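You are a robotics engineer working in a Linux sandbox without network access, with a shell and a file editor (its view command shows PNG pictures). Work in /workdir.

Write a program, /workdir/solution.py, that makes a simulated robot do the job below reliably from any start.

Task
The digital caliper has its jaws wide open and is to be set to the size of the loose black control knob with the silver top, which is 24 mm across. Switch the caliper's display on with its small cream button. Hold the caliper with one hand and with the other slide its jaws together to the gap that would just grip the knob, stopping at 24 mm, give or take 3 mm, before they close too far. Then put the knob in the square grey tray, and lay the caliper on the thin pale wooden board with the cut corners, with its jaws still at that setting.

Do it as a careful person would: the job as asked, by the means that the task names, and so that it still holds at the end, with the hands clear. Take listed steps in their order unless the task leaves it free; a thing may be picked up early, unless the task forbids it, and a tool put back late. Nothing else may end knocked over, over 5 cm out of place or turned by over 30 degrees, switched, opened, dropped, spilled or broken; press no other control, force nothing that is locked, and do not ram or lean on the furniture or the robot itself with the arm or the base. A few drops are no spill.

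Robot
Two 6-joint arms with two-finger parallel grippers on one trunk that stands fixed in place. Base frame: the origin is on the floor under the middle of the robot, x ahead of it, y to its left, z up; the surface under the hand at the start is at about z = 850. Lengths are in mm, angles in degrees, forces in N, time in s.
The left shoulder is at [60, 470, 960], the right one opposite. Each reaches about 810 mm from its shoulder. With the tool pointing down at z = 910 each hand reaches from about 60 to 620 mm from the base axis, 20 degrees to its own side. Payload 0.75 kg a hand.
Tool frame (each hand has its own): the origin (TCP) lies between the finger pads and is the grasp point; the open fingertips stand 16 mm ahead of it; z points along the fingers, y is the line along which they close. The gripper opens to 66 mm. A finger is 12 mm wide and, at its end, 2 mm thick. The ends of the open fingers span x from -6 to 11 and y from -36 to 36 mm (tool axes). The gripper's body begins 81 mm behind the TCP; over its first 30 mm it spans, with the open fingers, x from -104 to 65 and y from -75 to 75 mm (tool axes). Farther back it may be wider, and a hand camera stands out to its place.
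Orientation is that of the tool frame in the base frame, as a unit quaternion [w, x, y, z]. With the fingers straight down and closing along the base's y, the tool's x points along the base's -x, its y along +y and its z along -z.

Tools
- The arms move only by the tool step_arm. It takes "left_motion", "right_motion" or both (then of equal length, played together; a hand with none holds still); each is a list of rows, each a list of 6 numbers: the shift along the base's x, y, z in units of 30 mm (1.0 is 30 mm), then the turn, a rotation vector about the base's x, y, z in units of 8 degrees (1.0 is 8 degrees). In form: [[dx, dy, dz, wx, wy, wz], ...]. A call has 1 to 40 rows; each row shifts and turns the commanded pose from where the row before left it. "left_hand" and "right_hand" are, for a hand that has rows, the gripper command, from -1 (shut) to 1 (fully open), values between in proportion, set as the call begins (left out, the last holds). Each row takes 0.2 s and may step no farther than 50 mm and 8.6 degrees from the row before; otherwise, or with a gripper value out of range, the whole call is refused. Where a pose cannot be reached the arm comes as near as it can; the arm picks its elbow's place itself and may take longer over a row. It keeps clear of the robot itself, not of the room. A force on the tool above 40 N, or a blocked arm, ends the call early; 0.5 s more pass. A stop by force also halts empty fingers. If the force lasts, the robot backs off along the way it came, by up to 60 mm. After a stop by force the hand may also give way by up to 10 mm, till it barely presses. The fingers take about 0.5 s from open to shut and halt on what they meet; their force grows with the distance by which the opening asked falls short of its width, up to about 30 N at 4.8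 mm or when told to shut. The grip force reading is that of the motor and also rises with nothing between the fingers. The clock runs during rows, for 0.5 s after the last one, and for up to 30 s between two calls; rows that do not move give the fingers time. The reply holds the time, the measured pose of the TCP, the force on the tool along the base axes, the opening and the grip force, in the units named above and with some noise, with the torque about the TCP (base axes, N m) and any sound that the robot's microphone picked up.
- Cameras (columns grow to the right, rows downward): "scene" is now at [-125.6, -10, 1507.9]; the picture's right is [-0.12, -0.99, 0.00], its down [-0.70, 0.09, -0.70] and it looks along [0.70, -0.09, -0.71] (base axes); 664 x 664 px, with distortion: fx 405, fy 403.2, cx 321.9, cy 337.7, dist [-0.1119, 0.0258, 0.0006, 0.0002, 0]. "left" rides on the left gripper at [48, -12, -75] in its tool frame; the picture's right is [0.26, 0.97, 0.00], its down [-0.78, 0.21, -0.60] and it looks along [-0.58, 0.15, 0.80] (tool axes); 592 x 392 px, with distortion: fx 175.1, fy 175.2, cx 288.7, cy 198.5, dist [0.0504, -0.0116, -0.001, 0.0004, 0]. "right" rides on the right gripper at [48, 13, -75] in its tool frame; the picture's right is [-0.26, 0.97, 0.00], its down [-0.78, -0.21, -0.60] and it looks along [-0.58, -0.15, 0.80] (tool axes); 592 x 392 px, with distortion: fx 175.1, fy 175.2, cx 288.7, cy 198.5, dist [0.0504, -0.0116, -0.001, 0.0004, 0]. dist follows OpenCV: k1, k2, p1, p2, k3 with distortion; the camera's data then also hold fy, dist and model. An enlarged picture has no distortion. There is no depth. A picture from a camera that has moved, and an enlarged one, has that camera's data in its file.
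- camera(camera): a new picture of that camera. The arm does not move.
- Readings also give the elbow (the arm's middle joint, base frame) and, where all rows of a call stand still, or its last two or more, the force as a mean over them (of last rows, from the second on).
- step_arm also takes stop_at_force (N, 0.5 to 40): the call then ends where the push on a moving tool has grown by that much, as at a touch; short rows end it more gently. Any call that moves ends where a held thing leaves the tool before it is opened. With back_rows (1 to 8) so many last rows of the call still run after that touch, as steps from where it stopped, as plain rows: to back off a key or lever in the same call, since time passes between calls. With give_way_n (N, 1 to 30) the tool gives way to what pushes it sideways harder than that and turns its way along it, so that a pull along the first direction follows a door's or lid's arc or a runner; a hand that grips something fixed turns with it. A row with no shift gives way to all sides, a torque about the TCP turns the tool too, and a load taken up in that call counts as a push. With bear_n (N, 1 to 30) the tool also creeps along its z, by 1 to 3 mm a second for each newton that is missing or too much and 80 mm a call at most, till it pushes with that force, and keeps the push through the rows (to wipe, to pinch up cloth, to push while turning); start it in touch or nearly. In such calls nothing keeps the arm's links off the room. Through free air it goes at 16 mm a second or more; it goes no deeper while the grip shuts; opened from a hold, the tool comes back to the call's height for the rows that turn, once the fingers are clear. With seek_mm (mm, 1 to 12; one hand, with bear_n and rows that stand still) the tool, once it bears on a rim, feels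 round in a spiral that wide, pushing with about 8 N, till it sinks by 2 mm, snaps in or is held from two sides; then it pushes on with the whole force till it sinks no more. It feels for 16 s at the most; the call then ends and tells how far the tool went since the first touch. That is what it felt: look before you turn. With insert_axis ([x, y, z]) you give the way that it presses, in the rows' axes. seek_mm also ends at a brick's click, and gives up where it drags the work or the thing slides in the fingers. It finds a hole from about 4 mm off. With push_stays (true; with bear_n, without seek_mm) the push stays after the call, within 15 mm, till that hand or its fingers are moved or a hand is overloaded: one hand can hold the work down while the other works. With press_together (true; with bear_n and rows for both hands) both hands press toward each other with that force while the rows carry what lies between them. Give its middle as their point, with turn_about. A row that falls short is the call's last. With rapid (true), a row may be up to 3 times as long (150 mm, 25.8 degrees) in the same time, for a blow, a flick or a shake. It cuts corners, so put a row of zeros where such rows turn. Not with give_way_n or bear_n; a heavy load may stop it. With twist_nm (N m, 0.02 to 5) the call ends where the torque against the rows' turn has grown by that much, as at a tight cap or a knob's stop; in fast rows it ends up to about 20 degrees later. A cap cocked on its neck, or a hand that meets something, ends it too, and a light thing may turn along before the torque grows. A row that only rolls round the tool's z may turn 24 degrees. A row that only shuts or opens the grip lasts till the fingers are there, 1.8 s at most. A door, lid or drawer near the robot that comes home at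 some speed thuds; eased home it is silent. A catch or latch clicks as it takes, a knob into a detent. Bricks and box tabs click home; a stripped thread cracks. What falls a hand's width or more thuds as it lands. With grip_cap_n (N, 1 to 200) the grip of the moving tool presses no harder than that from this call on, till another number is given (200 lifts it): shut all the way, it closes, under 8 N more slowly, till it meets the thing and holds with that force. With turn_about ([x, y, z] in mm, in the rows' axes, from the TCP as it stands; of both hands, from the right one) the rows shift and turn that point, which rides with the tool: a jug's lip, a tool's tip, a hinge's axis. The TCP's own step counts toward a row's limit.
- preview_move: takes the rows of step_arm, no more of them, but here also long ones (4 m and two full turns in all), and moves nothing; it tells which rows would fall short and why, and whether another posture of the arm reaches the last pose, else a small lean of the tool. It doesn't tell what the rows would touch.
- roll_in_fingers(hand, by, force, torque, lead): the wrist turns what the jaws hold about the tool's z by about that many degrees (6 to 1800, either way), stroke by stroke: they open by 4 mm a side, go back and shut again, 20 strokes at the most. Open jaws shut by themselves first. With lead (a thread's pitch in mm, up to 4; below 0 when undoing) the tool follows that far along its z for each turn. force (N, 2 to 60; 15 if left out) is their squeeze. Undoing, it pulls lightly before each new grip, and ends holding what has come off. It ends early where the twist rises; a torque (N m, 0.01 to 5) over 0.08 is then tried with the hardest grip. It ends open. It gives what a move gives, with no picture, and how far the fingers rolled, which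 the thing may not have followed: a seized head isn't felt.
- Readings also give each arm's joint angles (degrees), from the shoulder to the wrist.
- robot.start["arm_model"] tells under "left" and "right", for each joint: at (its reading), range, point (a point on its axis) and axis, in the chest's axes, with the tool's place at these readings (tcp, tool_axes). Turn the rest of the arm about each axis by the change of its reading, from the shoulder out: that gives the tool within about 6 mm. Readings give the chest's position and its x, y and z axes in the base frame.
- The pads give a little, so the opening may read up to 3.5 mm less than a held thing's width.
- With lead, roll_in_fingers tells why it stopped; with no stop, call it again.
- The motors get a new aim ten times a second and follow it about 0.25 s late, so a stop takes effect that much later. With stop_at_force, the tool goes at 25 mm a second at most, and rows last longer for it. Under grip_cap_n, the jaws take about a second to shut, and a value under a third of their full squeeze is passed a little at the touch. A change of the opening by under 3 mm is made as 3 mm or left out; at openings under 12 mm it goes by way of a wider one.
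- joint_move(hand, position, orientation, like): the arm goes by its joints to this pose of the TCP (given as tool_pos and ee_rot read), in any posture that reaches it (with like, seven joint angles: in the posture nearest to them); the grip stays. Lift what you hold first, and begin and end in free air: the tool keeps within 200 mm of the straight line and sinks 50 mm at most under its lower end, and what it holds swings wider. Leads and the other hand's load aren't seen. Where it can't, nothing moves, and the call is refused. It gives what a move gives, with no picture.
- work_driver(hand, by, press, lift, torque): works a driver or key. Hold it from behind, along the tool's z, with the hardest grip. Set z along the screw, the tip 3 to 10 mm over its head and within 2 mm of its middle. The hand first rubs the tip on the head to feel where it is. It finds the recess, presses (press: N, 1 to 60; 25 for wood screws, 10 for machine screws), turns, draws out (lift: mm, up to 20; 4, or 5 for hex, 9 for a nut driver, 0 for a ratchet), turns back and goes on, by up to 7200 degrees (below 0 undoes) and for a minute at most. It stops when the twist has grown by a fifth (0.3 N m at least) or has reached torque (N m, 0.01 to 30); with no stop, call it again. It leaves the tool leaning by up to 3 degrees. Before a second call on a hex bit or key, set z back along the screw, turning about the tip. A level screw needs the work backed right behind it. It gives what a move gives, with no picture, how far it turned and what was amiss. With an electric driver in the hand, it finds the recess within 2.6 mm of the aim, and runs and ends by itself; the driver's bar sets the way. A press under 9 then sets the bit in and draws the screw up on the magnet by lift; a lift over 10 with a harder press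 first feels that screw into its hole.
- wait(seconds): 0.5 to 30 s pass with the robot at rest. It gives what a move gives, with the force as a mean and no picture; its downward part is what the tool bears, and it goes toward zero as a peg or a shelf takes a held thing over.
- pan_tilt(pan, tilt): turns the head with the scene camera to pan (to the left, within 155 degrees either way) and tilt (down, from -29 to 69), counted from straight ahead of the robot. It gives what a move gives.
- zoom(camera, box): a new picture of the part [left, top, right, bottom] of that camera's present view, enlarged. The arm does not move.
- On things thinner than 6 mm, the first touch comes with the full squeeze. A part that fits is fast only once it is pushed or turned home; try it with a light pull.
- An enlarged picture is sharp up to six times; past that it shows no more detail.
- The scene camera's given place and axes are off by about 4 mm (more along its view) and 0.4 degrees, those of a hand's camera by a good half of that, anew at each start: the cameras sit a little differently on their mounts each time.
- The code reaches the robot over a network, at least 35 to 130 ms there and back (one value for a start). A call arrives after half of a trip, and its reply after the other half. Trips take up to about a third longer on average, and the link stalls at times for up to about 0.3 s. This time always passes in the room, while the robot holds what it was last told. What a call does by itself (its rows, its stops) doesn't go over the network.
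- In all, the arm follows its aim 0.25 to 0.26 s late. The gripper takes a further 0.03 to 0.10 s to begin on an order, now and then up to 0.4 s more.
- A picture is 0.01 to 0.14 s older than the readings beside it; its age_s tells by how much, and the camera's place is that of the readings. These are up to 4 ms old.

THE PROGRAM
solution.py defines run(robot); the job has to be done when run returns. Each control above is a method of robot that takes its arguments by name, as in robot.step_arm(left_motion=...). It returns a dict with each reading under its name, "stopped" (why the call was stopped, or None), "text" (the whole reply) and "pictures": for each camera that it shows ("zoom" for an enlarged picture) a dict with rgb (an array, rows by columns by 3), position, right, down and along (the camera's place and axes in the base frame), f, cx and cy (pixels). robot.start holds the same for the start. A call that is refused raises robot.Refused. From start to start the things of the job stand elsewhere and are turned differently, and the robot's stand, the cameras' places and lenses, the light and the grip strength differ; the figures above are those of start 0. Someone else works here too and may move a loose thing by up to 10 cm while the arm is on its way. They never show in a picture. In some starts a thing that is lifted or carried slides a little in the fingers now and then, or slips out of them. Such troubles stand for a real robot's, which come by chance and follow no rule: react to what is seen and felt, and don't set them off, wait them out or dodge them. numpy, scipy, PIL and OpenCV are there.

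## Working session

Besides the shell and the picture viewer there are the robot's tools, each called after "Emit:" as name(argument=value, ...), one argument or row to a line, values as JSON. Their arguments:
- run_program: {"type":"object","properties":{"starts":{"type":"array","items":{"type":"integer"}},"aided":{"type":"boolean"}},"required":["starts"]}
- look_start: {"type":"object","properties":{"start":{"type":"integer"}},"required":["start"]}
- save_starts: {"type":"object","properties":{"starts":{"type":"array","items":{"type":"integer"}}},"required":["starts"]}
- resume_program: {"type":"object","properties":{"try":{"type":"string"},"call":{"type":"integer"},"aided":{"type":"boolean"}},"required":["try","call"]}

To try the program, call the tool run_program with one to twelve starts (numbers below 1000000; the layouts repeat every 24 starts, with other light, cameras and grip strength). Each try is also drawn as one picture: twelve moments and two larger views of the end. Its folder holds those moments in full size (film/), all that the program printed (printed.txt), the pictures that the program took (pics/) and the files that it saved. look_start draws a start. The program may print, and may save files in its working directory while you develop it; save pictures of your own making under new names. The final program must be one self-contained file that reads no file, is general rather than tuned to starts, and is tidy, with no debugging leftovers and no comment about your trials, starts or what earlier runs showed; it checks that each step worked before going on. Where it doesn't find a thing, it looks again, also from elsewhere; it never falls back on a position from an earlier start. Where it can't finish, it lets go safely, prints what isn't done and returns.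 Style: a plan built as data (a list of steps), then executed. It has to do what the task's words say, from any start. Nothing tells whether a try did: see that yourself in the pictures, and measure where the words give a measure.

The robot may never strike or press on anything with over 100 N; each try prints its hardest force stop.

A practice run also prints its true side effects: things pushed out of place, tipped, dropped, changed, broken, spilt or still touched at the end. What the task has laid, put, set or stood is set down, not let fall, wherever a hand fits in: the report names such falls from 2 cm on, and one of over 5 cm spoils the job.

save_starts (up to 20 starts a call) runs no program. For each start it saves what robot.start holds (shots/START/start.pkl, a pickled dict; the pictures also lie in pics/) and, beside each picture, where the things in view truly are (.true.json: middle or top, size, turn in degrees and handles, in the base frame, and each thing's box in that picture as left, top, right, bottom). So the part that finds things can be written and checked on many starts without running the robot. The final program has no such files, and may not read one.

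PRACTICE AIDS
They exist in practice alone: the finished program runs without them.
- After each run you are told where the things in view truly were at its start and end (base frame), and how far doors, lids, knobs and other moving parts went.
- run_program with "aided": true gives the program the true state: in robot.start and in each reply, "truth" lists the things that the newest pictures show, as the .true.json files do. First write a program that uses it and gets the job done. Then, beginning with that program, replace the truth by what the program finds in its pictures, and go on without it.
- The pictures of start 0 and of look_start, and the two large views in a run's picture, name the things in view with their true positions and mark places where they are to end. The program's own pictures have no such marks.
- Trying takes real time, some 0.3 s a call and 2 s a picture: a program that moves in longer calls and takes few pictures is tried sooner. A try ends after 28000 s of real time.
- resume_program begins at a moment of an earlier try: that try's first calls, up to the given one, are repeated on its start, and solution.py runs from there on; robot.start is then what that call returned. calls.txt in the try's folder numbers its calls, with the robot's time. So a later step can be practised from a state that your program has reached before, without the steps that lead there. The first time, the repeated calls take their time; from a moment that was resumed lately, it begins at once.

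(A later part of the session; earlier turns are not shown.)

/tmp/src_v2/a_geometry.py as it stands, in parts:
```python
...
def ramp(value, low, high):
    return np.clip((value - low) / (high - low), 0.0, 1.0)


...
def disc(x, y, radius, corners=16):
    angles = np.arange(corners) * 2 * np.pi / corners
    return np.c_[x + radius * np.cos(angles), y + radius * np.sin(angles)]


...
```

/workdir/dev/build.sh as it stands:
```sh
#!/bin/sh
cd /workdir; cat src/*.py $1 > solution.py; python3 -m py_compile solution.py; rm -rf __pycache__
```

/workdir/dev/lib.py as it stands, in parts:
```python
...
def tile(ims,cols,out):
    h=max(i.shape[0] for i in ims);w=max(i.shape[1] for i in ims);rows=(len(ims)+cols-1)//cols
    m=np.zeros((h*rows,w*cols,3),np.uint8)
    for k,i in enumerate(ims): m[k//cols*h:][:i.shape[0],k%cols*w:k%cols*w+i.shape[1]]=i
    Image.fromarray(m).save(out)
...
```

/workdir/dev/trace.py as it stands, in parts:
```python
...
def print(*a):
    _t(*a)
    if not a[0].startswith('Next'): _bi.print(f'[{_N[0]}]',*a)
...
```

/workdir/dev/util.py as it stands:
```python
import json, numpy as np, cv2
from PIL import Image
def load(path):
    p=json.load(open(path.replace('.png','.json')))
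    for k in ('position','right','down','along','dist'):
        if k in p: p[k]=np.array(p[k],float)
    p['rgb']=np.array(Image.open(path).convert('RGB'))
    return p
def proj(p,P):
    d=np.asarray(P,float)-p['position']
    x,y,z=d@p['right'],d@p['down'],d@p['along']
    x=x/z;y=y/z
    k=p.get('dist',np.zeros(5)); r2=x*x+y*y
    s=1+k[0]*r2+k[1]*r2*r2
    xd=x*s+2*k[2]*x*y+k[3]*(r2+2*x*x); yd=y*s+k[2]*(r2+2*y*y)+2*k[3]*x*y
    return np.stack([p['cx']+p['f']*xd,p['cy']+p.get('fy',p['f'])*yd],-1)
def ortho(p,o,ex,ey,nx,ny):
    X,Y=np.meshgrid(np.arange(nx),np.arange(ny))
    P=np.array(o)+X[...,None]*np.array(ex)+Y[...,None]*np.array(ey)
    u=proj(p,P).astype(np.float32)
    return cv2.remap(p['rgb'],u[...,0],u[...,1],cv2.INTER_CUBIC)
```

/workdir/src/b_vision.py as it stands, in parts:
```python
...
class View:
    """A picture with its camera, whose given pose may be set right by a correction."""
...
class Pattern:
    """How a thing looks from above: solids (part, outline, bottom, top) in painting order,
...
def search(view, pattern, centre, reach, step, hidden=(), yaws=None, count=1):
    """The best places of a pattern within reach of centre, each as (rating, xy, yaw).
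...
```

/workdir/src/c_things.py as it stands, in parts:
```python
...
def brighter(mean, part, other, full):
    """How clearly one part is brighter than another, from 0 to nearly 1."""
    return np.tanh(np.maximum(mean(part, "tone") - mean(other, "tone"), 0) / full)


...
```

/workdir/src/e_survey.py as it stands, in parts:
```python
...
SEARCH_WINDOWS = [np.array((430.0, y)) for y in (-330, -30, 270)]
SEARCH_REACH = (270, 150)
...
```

```bash
cd /workdir; cat src/f_steps.py
```

```text
# ---------------------------------------------------------------- taking and carrying

HIGH, HOVER = 90.0, 45.0
CARRY_HEIGHT = 38.0
SLIDER_WIDTH, BEAM_WIDTH, KNOB_WIDTH = 28.0, 15.0, 21.0
OPENING_MARGIN = 22.0


def sight(view, model, guess, pivot, reach):
    """The best fit of a model in a hand's picture. The hand may truly point elsewhere than it
    reads, so fits are begun from guesses swung about the camera, some reach pixels apart."""
    fits = []
    for steps in product(range(-3, 4), repeat=2):
        if np.hypot(*steps) < 3.7:
            swing = make_pose(view.eye, reach / 4 * (steps @ view.axes[:2])) @ make_pose(-view.eye)
            fits.append(fit_edges(view, model, replace(guess, pose=swing @ guess.pose), pivot,
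                                  (reach / 2, reach / 5, 0.5), reach * 0.63 ** np.arange(5)))
    fits = sorted(fits, key=lambda fit: -fit.matched)[:6]
    if model.is_round:
        for fit in fits:
            fit.pose[:3, :3] = guess.pose[:3, :3]
    for _ in range(2):
        fits = [track(view, model, fit, pivot) for fit in fits]
    best = max(fits, key=lambda fit: fit.matched)
    if not model.shows_in(best):
        raise Retry(f"the {model.name} is not where it was")
    return best


def track(view, model, guess, pivot):
    """The fit of a model from a close guess."""
    return fit_edges(view, model, guess, pivot, (6, 0.1 if model.is_round else 3, 0.5),
                     (10, 7, 5, 3, 2))


def close_in(hand, model, thing, grip, opening):
    """Bring a hand to just over its grip on a thing. Gives the thing as that hand sees it."""
    pivot, known = grip[:3, 3] + (thing.gap, 0, 0), thing.place(grip)
    hand.move(raised(known, HIGH))
    hand.move(raised(known, HOVER), step=12)
    thing = sight(hand.look(), model, thing, pivot, reach=16 if model.is_round else 32)
    if np.linalg.norm(twist(known, thing.place(grip))[:2]) > 45:
        raise Retry(f"the {model.name} has been moved")
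    thing.pose = hand.calibrate(thing.place(grip), known) @ thing.pose
    hand.open_to(opening)
    for height in (19, 15, 12):
        hand.move(raised(thing.place(grip), height), step=8)
        thing = sight(hand.look(), model, thing, pivot, reach=10)
        if np.linalg.norm(twist(hand.pose, thing.place(grip))[:2]) < 3.5:
            return thing
    raise Retry(f"the {hand.side} hand doesn't come to rest over its grip")


def can_take(hand, pose, *further):
    return hand.can_reach(raised(pose, HIGH), pose, *further)


def toward_shoulder(hand, pose):
    """The heading, in a thing's frame, at which a hand's camera faces its own shoulder."""
    return bearing(hand.arm.shoulder - pose[:3, 3]) - yaw_of(pose)


def nearest_first(hands, pose):
    return sorted(hands, key=lambda hand: np.linalg.norm(hand.arm.shoulder - pose[:3, 3]))


def room(points, obstacles):
    """The least distance from points to the outlines of things, each with its pose."""
    return min(-depth_inside(outline, pose, point)
               for outline, pose in obstacles for point in points)


def plan_carry(thing, grips, goals):
    """The first goal to which a hand can carry a thing, with the first grip that allows it."""
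    grips = [(hand, grip) for hand, grip in grips if can_take(hand, thing.place(grip))]
    for goal in goals:
        for hand, grip in grips:
            pick, put = thing.place(grip), replace(thing, pose=goal).place(grip)
            if can_take(hand, pick, raised(pick, CARRY_HEIGHT), raised(put, CARRY_HEIGHT), put):
                return hand, grip, goal
    return None


def carry_over(hand, model, thing, grip, width, goal):
    """Pick a thing up and bring it over a goal. Gives the hand's pose for setting it down."""
    thing = close_in(hand, model, thing, grip, width + OPENING_MARGIN)
    hand.come_down(thing.place(grip))
    hand.grip(width)
    put = goal @ np.linalg.inv(levelled(thing.pose)) @ hand.pose
    put[2, 3] = (goal @ grip)[2, 3]
    hand.move(raised(hand.pose, CARRY_HEIGHT), step=10)
    hand.travel(raised(put, BENCH_Z + CARRY_HEIGHT - goal[2, 3]))
    return put


def set_down(hand, put):
    hand.touch_down(put, doubt=10)
    hand.let_go()


def carry_caliper(survey, goals):
    """Carry the caliper by its slider to the first of the goals in reach, if there is one."""
    grips = [(hand, hand_pose((37, 0), 3.0, heading, lean))
             for lean, hand, heading in product((30, 20, 10, 35), survey.hands, (180, 0))]
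    plan = plan_carry(survey.caliper, grips, goals)
    if plan:
        hand, grip, goal = plan
        set_down(hand, carry_over(hand, CALIPER_MODEL, survey.caliper, grip, SLIDER_WIDTH, goal))
    return bool(plan)


def free_places(outline, middle, yaws, obstacles):
    """Poses for a thing on the bare bench in front of the robot, clear of obstacles."""
    border = np.vstack([np.linspace(*ends, 8) for ends in pairwise([*outline, outline[0]])])
    poses = [flat_pose((x, y), yaw) @ make_pose(-middle)
             for yaw, x, y in product(yaws, (340, 310, 380, 420, 280), (10, -25, 45, 80))]
    return [pose for pose in poses if room(carried(pose, at_height(border, 0)), obstacles) > 25]


def lay_caliper_ready(survey):
    """Move the caliper to where both hands can work on it."""
    obstacles = [(TRAY_RIM, survey.tray), (BOARD_OUTLINE, survey.board), (KNOB_FOOT, survey.knob)]
    goals = (pose for pose in free_places(CALIPER_OUTLINE, CALIPER_MIDDLE, (-90, 90), obstacles)
             if plan_sliding(survey.hands, replace(survey.caliper, pose=pose)))
    if not carry_caliper(survey, goals):
        raise Retry("no hand can bring the caliper within reach")


# ---------------------------------------------------------------- the steps

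def switch_display_on(survey):
    """Press the cream button with the shut fingertips."""
    caliper = survey.caliper
    for lean, hand in product((25, 35, 10), nearest_first(survey.hands, caliper.pose)):
        press = hand_pose(CREAM_BUTTON[:2], CREAM_BUTTON[2], toward_shoulder(hand, caliper.pose),
                          lean, aligned=(7.5, 0, 16))
        if can_take(hand, caliper.place(press)):
            caliper = close_in(hand, CALIPER_MODEL, caliper, press, opening=0)
            hand.touch_down(caliper.place(press), doubt=4, push=5)
            hand.move(raised(hand.pose, 35), step=8)
            return
    lay_caliper_ready(survey)


def plan_sliding(hands, caliper):
    """Which hand can hold the tail and which can work the slider, with their grips.
    The two lean away from each other to make room for their cameras' mounts."""
    hold = hand_pose((203 - caliper.gap, 0), 0, 0, 35)
    slide = hand_pose((34, 0), 3.5, 180, 35)
    end = replace(caliper, gap=TARGET_GAP).place(slide)
    for holder, mover in (hands, hands[::-1]):
        if can_take(holder, caliper.place(hold)) and can_take(mover, caliper.place(slide), end):
            return holder, hold, mover, slide
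    return None


def slide_to_size(hand, caliper):
    """Move the gripped slider by one long stroke and then short ones, gauging after each."""
    along = levelled(caliper.pose)[:3, 0]
    for _ in range(16):
        excess, start = caliper.gap - TARGET_GAP, hand.pose
        if -1.1 < excess < 1.2:
            return
        if excess > 10:
            hand.move(make_pose((6 - excess) * along) @ start, step=3)
        else:
            hand.nudge(np.clip(-0.8 * excess, -2.5, 2.5) * along)
        caliper = replace(caliper, pose=hand.pose @ np.linalg.inv(start) @ caliper.pose)
        caliper = caliper.with_gap(caliper.gap + twist(start, hand.pose)[:3] @ along)
        view = hand.look()
        caliper = track(view, CALIPER_MODEL, caliper, (caliper.gap + 30, 0, 5))
        if caliper.support < 0.5:
            raise Retry("the slider doesn't follow the hand")
        caliper = gauge(view, caliper, caliper.gap + np.linspace(-5, 5, 51))


def set_jaws(survey):
    """Hold the beam by its tail with one hand, and work the slider with the other."""
    plan = plan_sliding(survey.hands, survey.caliper)
    if plan is None:
        lay_caliper_ready(survey)
        return
    holder, hold, mover, slide = plan
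    caliper = close_in(holder, CALIPER_MODEL, survey.caliper, hold, BEAM_WIDTH + OPENING_MARGIN)
    holder.touch_down(caliper.place(hold), doubt=4)
    holder.ease_off()
    holder.grip(BEAM_WIDTH)
    caliper = close_in(mover, CALIPER_MODEL, survey.caliper, slide, SLIDER_WIDTH + OPENING_MARGIN)
    mover.come_down(caliper.place(slide))
    mover.grip(SLIDER_WIDTH)
    slide_to_size(mover, caliper)
    mover.let_go()
    mover.stand_back()
    holder.let_go()


def finger_corners(pose, opening):
    """The outer corners of the open fingers, up to a little over the height of the tray."""
    return carried(pose, [(x, side * (opening / 2 + 2 + 0.4 * up), 16 - up)
                          for up, side in product((0, 15, 30), (1, -1))
                          for x in (-1 - 0.2 * up, 8.7 + 0.2 * up)])


def knob_grips(survey):
    """Grips on the knob: first those whose fingers stay well clear of the tray and the caliper."""
    obstacles = [(TRAY_RIM, survey.tray), (CALIPER_OUTLINE, survey.caliper.pose)]
    grips = [(hand, hand_pose((0, 0), 4.5, toward_shoulder(hand, survey.knob) + turn, lean))
             for hand, turn, lean in product(nearest_first(survey.hands, survey.tray),
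                                             sorted(range(-90, 91, 15), key=abs), (30, 20, 8))]
    return sorted(grips, key=lambda option: -min(10, room(
        finger_corners(survey.knob @ option[1], KNOB_WIDTH + OPENING_MARGIN), obstacles)))


def bring_knob_nearer(survey):
    """Move the knob to where the hand that reaches the tray can take it."""
    obstacles = [(TRAY_RIM, survey.tray), (BOARD_OUTLINE, survey.board),
                 (CALIPER_OUTLINE, survey.caliper.pose)]
    knob = Fit(survey.knob)
    plan = plan_carry(knob, knob_grips(survey), free_places(KNOB_FOOT, np.zeros(3), [0], obstacles))
    if plan is None:
        raise Retry("no hand can bring the knob within reach")
    hand, grip, goal = plan
    set_down(hand, carry_over(hand, KNOB_MODEL, knob, grip, KNOB_WIDTH, goal))


def shift_into_tray(view, goal):
    """The least shift from a goal to a place where the tray hides the wood all around."""
    around = at_height(np.vstack([disc(0, 0, radius, 48) for radius in (25, 35, 45)]),
                       TRAY_TOP - TRAY_FLOOR)
    for shift in sorted(product(range(-18, 19, 3), range(-18, 19, 3), [0]), key=np.linalg.norm):
        if view.sample("wood", view.project([carried(goal, around) + shift])).sum() < 1:
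            return shift
    raise Retry("the tray is not where it was")


def put_knob_in_tray(survey):
    knob = Fit(survey.knob)
    goals = [flat_pose(survey.tray[:2, 3], turn, TRAY_FLOOR) for turn in (0, 30, -30, 60, -60)]
    plan = plan_carry(knob, knob_grips(survey), goals)
    if plan is None:
        bring_knob_nearer(survey)
        return
    hand, grip, goal = plan
    put = carry_over(hand, KNOB_MODEL, knob, grip, KNOB_WIDTH, goal)
    set_down(hand, make_pose(shift_into_tray(hand.look(), goal)) @ put)


def poses_on_board(survey):
    """Poses for the caliper on the board, the best first: lengthwise, in the middle, with little
    turning, clear of the arms' bases, and not sticking out toward the things behind the board."""
    far_edge = carried(survey.board, at_height(BOARD_OUTLINE, 0))[:, 0].max()
    bases = [(disc(0, 0, 110), make_pose(hand.arm.shoulder)) for hand in survey.hands]
    rated = []
    for turn, shift in product(range(0, 360, 15), (0, 12, 22)):
        pose = (survey.board @ make_pose((0, 0, BOARD_TOP), (0, 0, turn))
                @ make_pose((shift, -3, 0) - CALIPER_MIDDLE))
        outline = carried(pose, at_height(CALIPER_OUTLINE, 0))
        flaws = (wrapped(2 * turn) / 45, (shift - 12) / 12,
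                 wrapped(yaw_of(pose) - yaw_of(survey.caliper.pose)) / 60,
                 max(outline[:, 0].max() - far_edge - 6, 0) / 4, min(room(outline, bases), 0) / 5)
        rated.append((np.linalg.norm(flaws), pose))
    return [pose for _, pose in sorted(rated, key=lambda entry: entry[0])[:20]]


def lay_caliper_on_board(survey):
    if not carry_caliper(survey, poses_on_board(survey)):
        lay_caliper_ready(survey)


# ---------------------------------------------------------------- the plan

@dataclass(frozen=True)
class Step:
    task: str
    act: Callable
    is_done: Callable


PLAN = [
    Step("switch the caliper's display on", switch_display_on, Survey.display_is_on),
    Step("slide the jaws to the knob's size", set_jaws, Survey.jaws_are_set),
    Step("put the knob in the tray", put_knob_in_tray, Survey.knob_is_in_tray),
    Step("lay the caliper on the board", lay_caliper_on_board, Survey.caliper_is_on_board),
]
MOST_ROUNDS = 20


def clear_hands(hands):
    """Set down what the hands hold, and take them out of the way."""
    for hand in hands:
        if hand.gripped_at is not None:
            hand.put_back()
    for hand in hands:
        hand.stand_back()


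def run(robot):
    """In each round, look at the bench anew and do the first step that doesn't hold yet."""
    readings = dict(robot.start)
    hands = [Hand(robot, readings, side) for side in ("left", "right")]
    robot.pan_tilt(pan=0, tilt=48)
    left_to_do, last_seen = PLAN, {}
    for rounds_left in reversed(range(MOST_ROUNDS)):
        try:
            clear_hands(hands)
            survey = Survey(robot, hands, last_seen)
            left_to_do = list(dropwhile(lambda step: step.is_done(survey), PLAN))
            if not left_to_do:
                print("The job is done.")
                return
            if rounds_left > 1:
                print(f"Next: {left_to_do[0].task}.")
                left_to_do[0].act(survey)
        except Retry as trouble:
            print(f"Beginning again: {trouble}.")
    print(f"Not done: {'; '.join(step.task for step in left_to_do)}.")
```

```bash
cd /workdir; cat dev/trace.py dev/drop.py dev/lib.py /tmp/short.py /tmp/sub.py dev/sum.sh; ls runs | tail -30; ls runs/020_start24 runs/020_start24/pics | head -80
```

```text
# ---- development tracing
import functools as _ft, pickle as _pk, time as _tm, builtins as _bi
_LOG=[]; _N=[0]; _F=open('trace.txt','w')
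def _t(*a): _bi.print(*a,file=_F,flush=True)
def print(*a):
    _t(*a)
    if not a[0].startswith('Next'): _bi.print(f'[{_N[0]}]',*a)
def _r(a,n=1): return np.round(np.asarray(a,float),n).tolist()
def _wrap(cls,name,after):
    f=getattr(cls,name) if not isinstance(cls,dict) else cls[name]
    @_ft.wraps(f)
    def g(*a,**k):
        try: out=f(*a,**k)
        except Retry as e:
            _t('   !',name,e); raise
        after(out,*a,**k); return out
    if isinstance(cls,dict): cls[name]=g
    else: setattr(cls,name,g)
def _mv(out,h,goal,**k):
    t=twist(goal,h.pose); _t(f' [{_N[0]}] {h.side}','move',_r(goal[:3,3],0),'hd',round(yaw_of(goal)),'err',_r(t[:3]),_r(t[3:]),'F',_r(h.reading('force'),0),'w',h.reading('width'))
_wrap(Hand,'move',_mv)
_wrap(Hand,'sink',lambda o,h,g: _t(f' [{_N[0]}]   sink',_r(twist(g,h.pose)[:3]),'F',_r(h.reading('force'),0),h.reading('width')))
_wrap(globals(),'gauge',lambda o,v,c,g: _t('    gauge',round(c.gap,1),'->',round(o.gap,1)))
_wrap(globals(),'shift_into_tray',lambda o,v,g: _t('    tray shift',o))
_lb=Hand.learn_bias
def _learn(h,aimed,ways,went):
    a=h.angles; old=h.bias.copy(); _lb(h,aimed,ways,went)
    _LOG.append(('lead',_N[0],h.side,a,aimed-a,went,old,h.bias.copy(),ways,h.pose,h.reading('width'),h.gripped_at is not None))
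Hand.learn_bias=_learn
def _td(out,h,goal,**k):
    t=twist(goal,h.pose); _t(f' [{_N[0]}] {h.side} touched err',_r(t[:3]),_r(t[3:]),'F',_r(h.reading('force'),0))
_wrap(Hand,'touch_down',_td)
_wrap(Hand,'ease_off',lambda o,h: _t('   eased',_r(h.pose[:3,3]),_r(h.reading('force'),0)))
_wrap(Hand,'open_to',lambda o,h,w: _t(f' [{_N[0]}] {h.side} open_to',round(w),'->',h.reading('width'),h.reading('grasp_force'),_r(h.pose[:3,3]),_r(h.reading('force'),0)))
_wrap(Hand,'look',lambda o,h: (_t(f' [{_N[0]}] {h.side} look shift',_r(h.camera_shift)),_LOG.append(('look',_N[0],h.side,h.pose,h.reading('width'),o.correction))))
_si0=sight
def sight(view,model,guess,pivot,*a,**k):
    try: fit=_si0(view,model,guess,pivot,*a,**k)
    except Retry:
        _LOG.append(('sight',_N[0],model.name,guess.pose,guess.gap,None,None,pivot)); raise
    _t('    sight',model.name,'moved',_r(carried(fit.pose,pivot)-carried(guess.pose,pivot)),'tilt',_r(twist(levelled(fit.pose),fit.pose)[3:5]),'yaw',round(yaw_of(fit.pose),1),'z',round(carried(fit.pose,pivot*np.array([1,1,0]))[2]-BENCH_Z,1),'gap',round(fit.gap,1),fit.matched,round(fit.support,2))
    _LOG.append(('sight',_N[0],model.name,guess.pose,guess.gap,fit.pose,fit.gap,pivot))
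    return fit
_wrap(Hand,'calibrate',lambda o,h,s,k: _t('    offsets',_r(h.offsets),'left',_r(twist(k,o@s))))
_wrap(Survey,'find',lambda o,s,p,*a: _t(f' [{_N[0]}] found',p.name,_r(o[1][:2,3]),round(yaw_of(o[1])),o[0].camera))
def _se(o,view,p,centre,reach,*a,**k):
    if np.ndim(reach)==0 and reach<10: _t('    rating',p.name,round(o[0][0],2),_r(o[0][1],0))
_wrap(globals(),'search',_se)
_wrap(globals(),'display_contrast',lambda o,v,c: _t('    display',round(float(o),2),'gap',round(c.gap,2),'support',round(c.support,2),'z',round(carried(c.pose,CALIPER_MIDDLE)[2]-BENCH_Z,1),'tilt',_r(twist(levelled(c.pose),c.pose)[3:5])))
class _Counted:
    def __init__(s,r): s._r=r
    def __getattr__(s,n):
        v=getattr(s._r,n)
        if n in('start','Refused'): return v
        def f(**k):
            _N[0]+=1
            out=v(**k)
            if out.get('stopped'): _t('   stopped:',out['text'][:400].replace('\n',' | '))
            return out
        return f
_run=run
def run(robot):
    t0=_tm.time()
    try: _run(_Counted(robot))
    finally:
        _pk.dump(_LOG,open('log.pkl','wb')); _bi.print('calls',_N[0],'real',round(_tm.time()-t0))
# ---- development: drop the knob once, tilted
_dropped=[]
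_sit=shift_into_tray
_co=carry_over
def carry_over(hand, *a):
    put=_co(hand,*a)
    if a[-2]!=KNOB_WIDTH or _dropped: return put
    _dropped.append(1)
    mode=int(hand.robot.start['left_tool_pos'][0]*10)%4
    back=hand.gripped_at[:3,3]-hand.pose[:3,3]; back[2]=0
    share=(0,0.5,1.0,0.8)[mode]; tilt=(60,0,60,75)[mode]
    if mode==1: share=53/np.linalg.norm(back)
    _bi.print('drop mode',mode)
    hand.move(make_pose(back*share)@hand.pose@make_pose(turn=(0,tilt,0)) if hand.can_reach(make_pose(back*share)@hand.pose@make_pose(turn=(0,tilt,0))) else make_pose(back*share)@hand.pose@make_pose(turn=(0,-35,0)),step=10)
    hand.open_to(40)
    raise Retry('dropped on purpose')
import glob,sys,json,pickle,time
sys.path.insert(0,'/workdir/dev')
from util import load
from PIL import Image
for _f in sorted(glob.glob('/workdir/src/[a-y]_*.py')): exec(compile(open(_f).read(),_f,'exec'),globals())
def truth(s):
    T={}
    for c in ['scene','left','right']:
        for t in json.load(open(f'/workdir/shots/{s%24}/pics/000_{c}.true.json'))['things']:
            if 'centre' in t: T.setdefault(t['name'],t)
    return T
def draw(view,model,fit,sc=1):
    im=cv2.resize(view.rgb.astype(np.uint8),None,fx=sc,fy=sc,interpolation=cv2.INTER_CUBIC)
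    P,Tn,_=model.outline(carried(np.linalg.inv(fit.pose),view.eye),fit.gap)
    px,n,o,w,op=match_edges(view,carried(fit.pose,P),Tn@fit.pose[:3,:3].T,2)
    for a,oo,ww,p in zip(px,o,w,op):
        if abs(a).max()<3000: cv2.circle(im,tuple(int(v) for v in ((a+.5)*sc-.5).round()),1,(0,255,0) if abs(oo)<.8 and ww>.3 and p else (255,0,255) if p else (0,128,255),-1)
    return im
def tile(ims,cols,out):
    h=max(i.shape[0] for i in ims);w=max(i.shape[1] for i in ims);rows=(len(ims)+cols-1)//cols
    m=np.zeros((h*rows,w*cols,3),np.uint8)
    for k,i in enumerate(ims): m[k//cols*h:][:i.shape[0],k%cols*w:k%cols*w+i.shape[1]]=i
    Image.fromarray(m).save(out)
import os,re
def looks(run):
    """(call, side, view, pose, width, sights) for each hand look of a run"""
    L=pickle.load(open(f'{run}/log.pkl','rb'))
    files={h:[f for f in sorted(glob.glob(f'{run}/pics/*_{h}.png')) if not os.path.basename(f).startswith('000')] for h in('left','right')}
    out=[]
    for e in L:
        if e[0]=='look':
            f=files[e[2]].pop(0)
            out.append(dict(call=e[1],side=e[2],file=f,shift=e[5],pose=e[3],width=e[4],sights=[]))
        elif e[0]=='sight' and out: out[-1]['sights'].append(e[2:])
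    return out
def vw(l): return View(load(l['file']),l['side'],l['shift'] if np.ndim(l['shift'])==2 else make_pose(l['shift']))
PLAN=PLAN[2:3]; MOST_ROUNDS=2+1
def sub(path, old, new):
    s=open(path).read()
    assert s.count(old)==1,(path,old,s.count(old))
    open(path,'w').write(s.replace(old,new))
a,b,c,d,e,f=['/workdir/src/'+n+'.py' for n in 'a_geometry b_vision c_things d_arms e_survey f_steps'.split()]
t='/workdir/dev/trace.py'
#!/bin/sh
# summary of traces of a run number
for d in /workdir/runs/$1_start*; do echo "== $(basename $d): gaps $(grep -o 'display [0-9.]* gap [-0-9.]*' $d/trace.txt | awk '{printf "%s ",$4}') | gauge $(grep -o 'gauge.*' $d/trace.txt | awk '$4<40 && $2!=45 {printf "%s ",$4}') | touch $(grep -o 'touched err \[[^]]*\]' $d/trace.txt | sed 's/touched err //; s/, /,/g' | tr '\n' ' ')"; done
013_start6
013_start7
013_start9
014_start13
014_start15
014_start16
014_start17
014_start4
014_start9
015_start18
015_start19
015_start20
015_start21
015_start22
015_start23
016_start19
017_start19
018_start17
018_start19
018_start24
018_start25
018_start27
018_start30
018_start34
018_start38
019_start25
020_start24
020_start30
020_start34
020_start37
runs/020_start24:
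calls.txt
film
film.png
log.pkl
pics
printed.txt
solution.py
trace.txt

runs/020_start24/pics:
000_left.json
000_left.png
000_right.json
000_right.png
000_scene.json
000_scene.png
005_scene.json
005_scene.png
006_zoom.json
006_zoom.png
007_zoom.json
007_zoom.png
009_zoom.json
009_zoom.png
013_left.json
013_left.png
017_left.json
017_left.png
054_scene.json
054_scene.png
055_zoom.json
055_zoom.png
056_zoom.json
056_zoom.png
058_zoom.json
058_zoom.png
059_zoom.json
059_zoom.png
060_zoom.json
060_zoom.png
061_zoom.json
061_zoom.png
062_zoom.json
062_zoom.png
065_left.json
065_left.png
066_zoom.json
066_zoom.png
067_zoom.json
067_zoom.png
068_zoom.json
068_zoom.png
069_zoom.json
069_zoom.png
071_scene.json
071_scene.png
072_zoom.json
072_zoom.png
073_zoom.json
073_zoom.png
075_zoom.json
075_zoom.png
076_zoom.json
076_zoom.png
077_zoom.json
077_zoom.png
078_zoom.json
078_zoom.png
079_zoom.json
079_zoom.png
082_left.json
082_left.png
083_zoom.json
083_zoom.png
084_zoom.json
084_zoom.png
085_zoom.json
085_zoom.png
```

```bash
cd /workdir; dev/build.sh; for s in 24 30 34; do echo == $s; grep -v 'sink\|move\|look' runs/020_start$s/trace.txt | tail -32; ls runs/020_start$s/pics | grep png | tr '\n' ' '; done
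```

```text
== 24
 [37] left open_to 58 -> 57.3 0.1 [455.6, 105.3, 866.5] [-4.0, 8.0, 9.0]
 [41] left open_to 66 -> 65.8 0.1 [305.2, 446.9, 1072.1] [12.0, -1.0, 5.0]
    rating tray 0.95 [478.0, 200.0]
 [43] found tray [478.0, 199.6] 90 scene
    rating caliper 0.64 [361.0, 14.0]
 [44] found caliper [361.0, 13.8] -90 scene
    gauge 45.0 -> 69.5
    rating knob 0.31 [588.0, -365.0]
    rating knob 0.31 [587.0, -365.0]
    rating knob 0.17 [441.0, 177.0]
    rating knob 0.16 [442.0, 191.0]
    rating knob 0.0 [444.0, 95.0]
    rating knob 0.09 [498.0, 161.0]
    rating knob 0.0 [356.0, -59.0]
    rating knob 0.18 [527.0, 248.0]
    rating knob 0.41 [360.0, -125.0]
 [56] found knob [360.2, -125.2] -2 left
    rating tray 0.95 [478.0, 200.0]
 [58] found tray [478.0, 199.6] 90 scene
    rating caliper 0.64 [361.0, 14.0]
 [59] found caliper [361.0, 13.8] -90 scene
    gauge 45.0 -> 69.5
    rating knob 0.31 [588.0, -365.0]
    rating knob 0.3 [587.0, -365.0]
    rating knob 0.17 [441.0, 176.0]
    rating knob 0.17 [441.0, 177.0]
    rating knob 0.0 [354.0, -131.0]
    rating knob 0.09 [498.0, 161.0]
    rating knob 0.0 [356.0, -62.0]
    rating knob 0.44 [360.0, -126.0]
 [70] found knob [360.1, -126.0] -4 left
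Not done: put the knob in the tray.
000_left.png 000_right.png 000_scene.png 005_scene.png 006_zoom.png 007_zoom.png 009_zoom.png 013_left.png 017_left.png 054_scene.png 055_zoom.png 056_zoom.png 058_zoom.png 059_zoom.png 060_zoom.png 061_zoom.png 062_zoom.png 065_left.png 066_zoom.png 067_zoom.png 068_zoom.png 069_zoom.png 071_scene.png 072_zoom.png 073_zoom.png 075_zoom.png 076_zoom.png 077_zoom.png 078_zoom.png 079_zoom.png 082_left.png 083_zoom.png 084_zoom.png 085_zoom.png == 30
    rating tray 0.93 [506.0, 250.0]
 [5] found tray [506.4, 250.0] 156 scene
    rating caliper 0.61 [327.0, 90.0]
 [6] found caliper [327.0, 90.0] 0 scene
    gauge 45.0 -> 70.5
    rating knob 0.85 [450.0, 145.0]
 [7] found knob [450.1, 144.6] 0 scene
Next: put the knob in the tray.
    offsets [-0.1, 0.0, 0.2, -0.0, -0.1, -0.0] left [0.1, -0.3, 0.0, 0.1, 0.1, 0.0]
 [11] left open_to 43 -> 42.8 0.1 [448.8, 144.8, 917.8] [2.0, -3.0, 6.0]
 [18] left open_to 0 -> 20.1 27.8 [447.2, 143.8, 873.0] [1.0, -3.0, 6.0]
 [23] left open_to 40 -> 40.1 0.1 [452.2, 161.6, 905.6] [-0.0, 1.0, 3.0]
Beginning again: dropped on purpose.
Beginning again: the left hand cannot get there.
 [24] left open_to 58 -> 58.1 0.1 [451.2, 160.5, 905.8] [0.0, -1.0, 8.0]
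Beginning again: the left hand cannot get there.
Not done: put the knob in the tray.
000_left.png 000_right.png 000_scene.png 005_scene.png 006_zoom.png 007_zoom.png 009_zoom.png 013_left.png 017_left.png == 34
    rating knob 0.16 [485.0, 314.0]
    rating knob 0.0 [452.0, 147.0]
    rating knob 0.21 [542.0, 270.0]
    rating knob 0.13 [455.0, 202.0]
    rating knob 0.08 [557.0, 57.0]
    rating knob 0.09 [671.0, 24.0]
    rating knob 0.28 [476.0, 182.0]
    rating knob 0.14 [646.0, 163.0]
    rating knob 0.15 [586.0, -311.0]
    rating knob 0.35 [698.0, -155.0]
 [58] found knob [697.6, -154.8] 0 right
    rating tray 0.95 [484.0, 250.0]
 [60] found tray [484.4, 249.6] 156 scene
    rating caliper 0.65 [366.0, 63.0]
 [61] found caliper [365.8, 62.8] -90 scene
    gauge 45.0 -> 71.0
    rating knob 0.15 [427.0, 230.0]
    rating knob 0.32 [601.0, -323.0]
    rating knob 0.33 [601.0, -324.0]
    rating knob 0.16 [485.0, 314.0]
    rating knob 0.0 [692.0, -161.0]
    rating knob 0.21 [543.0, 270.0]
    rating knob 0.12 [456.0, 202.0]
    rating knob 0.09 [671.0, 25.0]
    rating knob 0.05 [553.0, 68.0]
    rating knob 0.29 [481.0, 180.0]
    rating knob 0.14 [654.0, 159.0]
    rating knob 0.22 [586.0, -312.0]
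    rating knob 0.22 [585.0, -312.0]
   ! find the knob is nowhere to be seen
Beginning again: the knob is nowhere to be seen.
Not done: put the knob in the tray.
000_left.png 000_right.png 000_scene.png 005_scene.png 006_zoom.png 007_zoom.png 009_zoom.png 013_left.png 017_left.png 047_scene.png 048_zoom.png 049_zoom.png 051_zoom.png 052_zoom.png 053_zoom.png 054_zoom.png 055_zoom.png 058_left.png 059_zoom.png 060_zoom.png 061_zoom.png 062_zoom.png 066_right.png 067_zoom.png 068_zoom.png 069_zoom.png 070_zoom.png 072_scene.png 073_zoom.png 074_zoom.png 076_zoom.png 077_zoom.png 078_zoom.png 079_zoom.png 080_zoom.png 083_left.png 084_zoom.png 085_zoom.png 086_zoom.png 087_zoom.png 091_right.png 092_zoom.png 093_zoom.png 094_zoom.png 095_zoom.png 
```

```bash
cd /workdir; python3 - <<'E'
exec(open('dev/lib.py').read())
ims=[np.array(Image.open(f).convert('RGB')) for f in ['runs/020_start24/pics/055_zoom.png','runs/020_start34/pics/048_zoom.png','runs/020_start34/pics/047_scene.png','runs/020_start24/pics/065_left.png']]
tile(ims,2,'/tmp/m.png')
E
```

```text
(no output)
```

View /tmp/m.png

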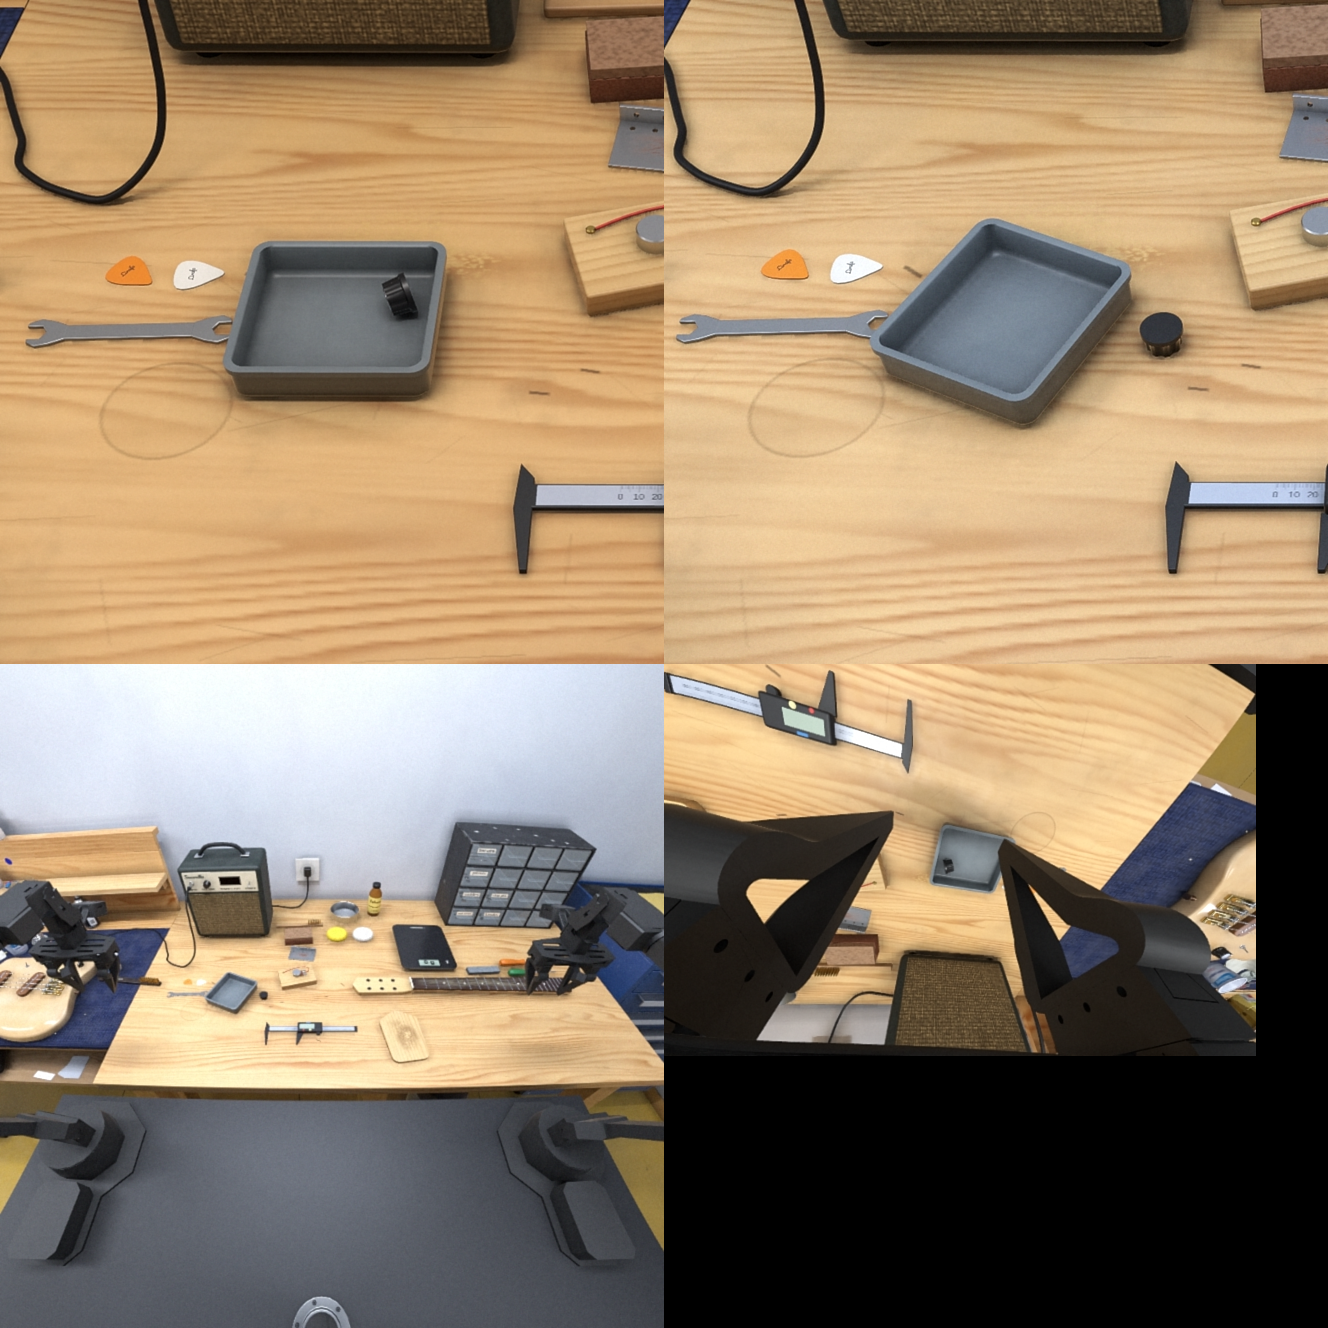

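```bash
cd /workdir; grep -B1 -h 'found knob' runs/01[3-8]_start*/trace.txt | grep rating | awk '{print $3}' | sort -n | uniq -c | tr '\n' ';'; echo; cat dev/util.py; cat dev/t_plan.py; python3 - <<'E'
exec(open('dev/lib.py').read())
def rate_t(mean):
    return brighter(mean,"around","body",0.7)*ramp(mean("body","light"),0.3,0.18)
T=Pattern("knob",12,1.5,rate_t,0.6,np.zeros(1),[("around",disc(0,0,20),0,12),("body",disc(0,0,8),2,12)])
for f,c in [('runs/020_start24/pics/055_zoom.png',(478,200)),('runs/020_start34/pics/048_zoom.png',(484,250)),('runs/020_start24/pics/054_scene.png',(478,200)),('runs/020_start34/pics/047_scene.png',(484,250))]:
    v=View(load(f),'scene')
    print(f,[(round(r,2),xy.round().tolist()) for r,xy,_ in search(v,T,np.array(c,float),150,1.5,count=4)])
for s in range(0,28):
    v=View(load(f'shots/{s}/pics/000_scene.png'),'scene')
    pl=[p for c in SEARCH_WINDOWS for p in search(v,T,c,SEARCH_REACH,1.5,count=3)]
    print(s,[(round(r,2),xy.round().tolist()) for r,xy,_ in sorted(pl,key=lambda p:-p[0])[:4]])
E
```

```text
      1 0.5;      1 0.52;      1 0.53;      1 0.54;      1 0.65;      1 0.66;      5 0.76;      6 0.77;      6 0.78;     11 0.79;      7 0.8;     22 0.81;      9 0.82;     16 0.83;      5 0.84;      8 0.85;      3 0.86;      3 0.87;
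import json, numpy as np, cv2
from PIL import Image
def load(path):
    p=json.load(open(path.replace('.png','.json')))
    for k in ('position','right','down','along','dist'):
        if k in p: p[k]=np.array(p[k],float)
    p['rgb']=np.array(Image.open(path).convert('RGB'))
    return p
def proj(p,P):
    d=np.asarray(P,float)-p['position']
    x,y,z=d@p['right'],d@p['down'],d@p['along']
    x=x/z;y=y/z
    k=p.get('dist',np.zeros(5)); r2=x*x+y*y
    s=1+k[0]*r2+k[1]*r2*r2
    xd=x*s+2*k[2]*x*y+k[3]*(r2+2*x*x); yd=y*s+k[2]*(r2+2*y*y)+2*k[3]*x*y
    return np.stack([p['cx']+p['f']*xd,p['cy']+p.get('fy',p['f'])*yd],-1)
def ortho(p,o,ex,ey,nx,ny):
    X,Y=np.meshgrid(np.arange(nx),np.arange(ny))
    P=np.array(o)+X[...,None]*np.array(ex)+Y[...,None]*np.array(ey)
    u=proj(p,P).astype(np.float32)
    return cv2.remap(p['rgb'],u[...,0],u[...,1],cv2.INTER_CUBIC)
exec(open('dev/lib.py').read())
st=pickle.load(open('shots/0/start.pkl','rb'))
rd=dict(st)
hands=[Hand(None,rd,h) for h in('left','right')]
for h in hands:
    q=h.arm.route(h.angles,[h.rest],30)[-1]
    rd[h.side+'_tool_pos']=h.rest[:3,3];rd[h.side+'_ee_rot']=np.roll(Rotation.from_matrix(h.rest[:3,:3]).as_quat(),1);rd[h.side+'_joint angles']=np.insert(q,2,0)
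    print(h.side,q.round(),h.can_reach(h.lookout))
class S: pass
def fake(s):
    T=truth(s);v=S();v.hands=hands
    g=lambda n:flat_pose(T[n]['centre'][:2],T[n]['yaw'])
    v.caliper=Fit(g('digital caliper')@make_pose(-CALIPER_MIDDLE),70);v.knob=flat_pose(T['spare control knob']['centre'][:2],0);v.tray=g('grey tray');v.board=g('maple cover blank')
    return v
def lean(g): return round(np.degrees(np.arccos(-g[2,2])))
if __name__=='__main__':
  for s in range(24):
    try: v=fake(s)
    except KeyError as e: print(s,e);continue
    t=time.time()
    p=plan_sliding(hands,v.caliper)
    g=knob_grips(v)
    k=plan_carry(Fit(v.knob),g,[flat_pose(v.tray[:2,3],t_,4) for t_ in (0,30,-30,60,-60)])
    v.caliper.gap=24
    grips=[(hand, hand_pose((37, 0), 3.0, heading, l)) for l, hand, heading in product((30, 20, 10, 35), hands, (180, 0))]
    G=poses_on_board(v);c=plan_carry(v.caliper,grips,G)
    far=carried(v.board, at_height(BOARD_OUTLINE, 0))[:, 0].max()
    print(s,'slide',p and p[0].side,'| knob',k and (k[0].side,lean(k[1]),round(wrapped(yaw_of(k[1])-toward_shoulder(k[0],v.knob))),round(yaw_of(k[2])),round(room(finger_corners(v.knob@k[1],43),[(TRAY_RIM,v.tray)]))),
      '| cal',c and (c[0].side,lean(c[1]),round(yaw_of(c[1])),[i for i,x in enumerate(G) if x is c[2]],'askew',round(wrapped(2*(yaw_of(c[2])-yaw_of(v.board)))/2),'swing',round(wrapped(yaw_of(c[2])-yaw_of(v.caliper.pose))),'over',round(carried(c[2],at_height(CALIPER_OUTLINE,0))[:,0].max()-far),(carried(c[2],CALIPER_MIDDLE)-v.board[:3,3])[:2].round()),round(time.time()-t,1))
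runs/020_start24/pics/055_zoom.png [(0.84, [494.0, 167.0]), (0.0, [328.0, 50.0]), (0.0, [328.0, 50.0]), (0.0, [328.0, 50.0])]
runs/020_start34/pics/048_zoom.png [(0.35, [474.0, 160.0]), (0.01, [334.0, 400.0]), (0.0, [334.0, 100.0]), (0.0, [334.0, 100.0])]
runs/020_start24/pics/054_scene.png [(0.15, [496.0, 168.0]), (0.0, [328.0, 50.0]), (0.0, [328.0, 50.0]), (0.0, [328.0, 50.0])]
runs/020_start34/pics/047_scene.png [(0.05, [478.0, 163.0]), (0.0, [334.0, 100.0]), (0.0, [334.0, 100.0]), (0.0, [334.0, 100.0])]
0 [(0.91, [520.0, -128.0]), (0.87, [570.0, 213.0]), (0.85, [504.0, 68.0]), (0.83, [511.0, -252.0])]
1 [(0.87, [472.0, -106.0]), (0.81, [626.0, 76.0]), (0.81, [572.0, -69.0]), (0.8, [532.0, -252.0])]
2 [(0.87, [548.0, -168.0]), (0.85, [498.0, 93.0]), (0.84, [570.0, 238.0]), (0.78, [668.0, -138.0])]
3 [(0.91, [529.0, -126.0]), (0.91, [589.0, 99.0]), (0.86, [614.0, -290.0]), (0.83, [698.0, 272.0])]
4 [(0.89, [554.0, -114.0]), (0.87, [595.0, 294.0]), (0.84, [541.0, -252.0]), (0.82, [574.0, 285.0])]
5 [(0.89, [518.0, -128.0]), (0.88, [506.0, 128.0]), (0.85, [652.0, -94.0]), (0.85, [610.0, 87.0])]
6 [(0.86, [646.0, 290.0]), (0.86, [572.0, -180.0]), (0.85, [571.0, -36.0]), (0.84, [572.0, -177.0])]
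7 [(0.88, [500.0, -87.0]), (0.86, [505.0, 108.0]), (0.82, [564.0, -232.0]), (0.76, [626.0, 78.0])]
8 [(0.88, [512.0, -192.0]), (0.87, [517.0, -62.0]), (0.83, [630.0, 338.0]), (0.83, [590.0, -207.0])]
9 [(0.88, [523.0, -80.0]), (0.87, [516.0, 92.0]), (0.79, [546.0, -80.0]), (0.77, [648.0, 170.0])]
10 [(0.9, [511.0, -46.0]), (0.87, [577.0, -195.0]), (0.85, [570.0, 228.0]), (0.82, [661.0, 392.0])]
11 [(0.93, [487.0, -111.0]), (0.89, [554.0, -260.0]), (0.88, [594.0, -74.0]), (0.85, [582.0, 306.0])]
12 [(0.9, [504.0, -93.0]), (0.89, [589.0, 234.0]), (0.88, [518.0, 81.0]), (0.84, [610.0, -48.0])]
13 [(0.88, [592.0, -192.0]), (0.88, [584.0, 208.0]), (0.77, [664.0, 375.0]), (0.77, [614.0, 350.0])]
14 [(0.91, [511.0, -84.0]), (0.87, [520.0, 84.0]), (0.86, [566.0, -237.0]), (0.83, [606.0, 242.0])]
15 [(0.89, [526.0, 46.0]), (0.89, [565.0, -194.0]), (0.86, [592.0, 192.0]), (0.84, [517.0, 172.0])]
16 [(0.87, [566.0, 50.0]), (0.83, [598.0, -195.0]), (0.79, [662.0, 207.0]), (0.79, [685.0, 210.0])]
17 [(0.9, [498.0, -81.0]), (0.89, [544.0, 102.0]), (0.86, [634.0, 261.0]), (0.84, [554.0, -226.0])]
18 [(0.88, [504.0, 92.0]), (0.88, [494.0, -129.0]), (0.83, [601.0, -94.0]), (0.82, [565.0, 238.0])]
19 [(0.89, [568.0, -232.0]), (0.85, [524.0, 51.0]), (0.83, [595.0, 198.0]), (0.79, [652.0, 273.0])]
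20 [(0.87, [649.0, -212.0]), (0.87, [528.0, 45.0]), (0.87, [596.0, 190.0]), (0.8, [672.0, -213.0])]
21 [(0.87, [532.0, -88.0]), (0.85, [500.0, 96.0]), (0.77, [602.0, -243.0]), (0.76, [602.0, 57.0])]
22 [(0.89, [511.0, -111.0]), (0.82, [553.0, 129.0]), (0.81, [590.0, -262.0]), (0.8, [646.0, -216.0])]
23 [(0.9, [484.0, -123.0]), (0.89, [508.0, 78.0]), (0.87, [577.0, 228.0]), (0.86, [594.0, -90.0])]
24 [(0.9, [487.0, -130.0]), (0.9, [504.0, 94.0]), (0.85, [570.0, 243.0]), (0.81, [610.0, 62.0])]
25 [(0.88, [580.0, -195.0]), (0.86, [512.0, 56.0]), (0.81, [586.0, 204.0]), (0.79, [622.0, 15.0])]
26 [(0.88, [500.0, 104.0]), (0.87, [500.0, -138.0]), (0.81, [616.0, -102.0]), (0.77, [566.0, -286.0])]
27 [(0.84, [510.0, 48.0]), (0.84, [595.0, -255.0]), (0.79, [589.0, 201.0]), (0.77, [626.0, 123.0])]
```

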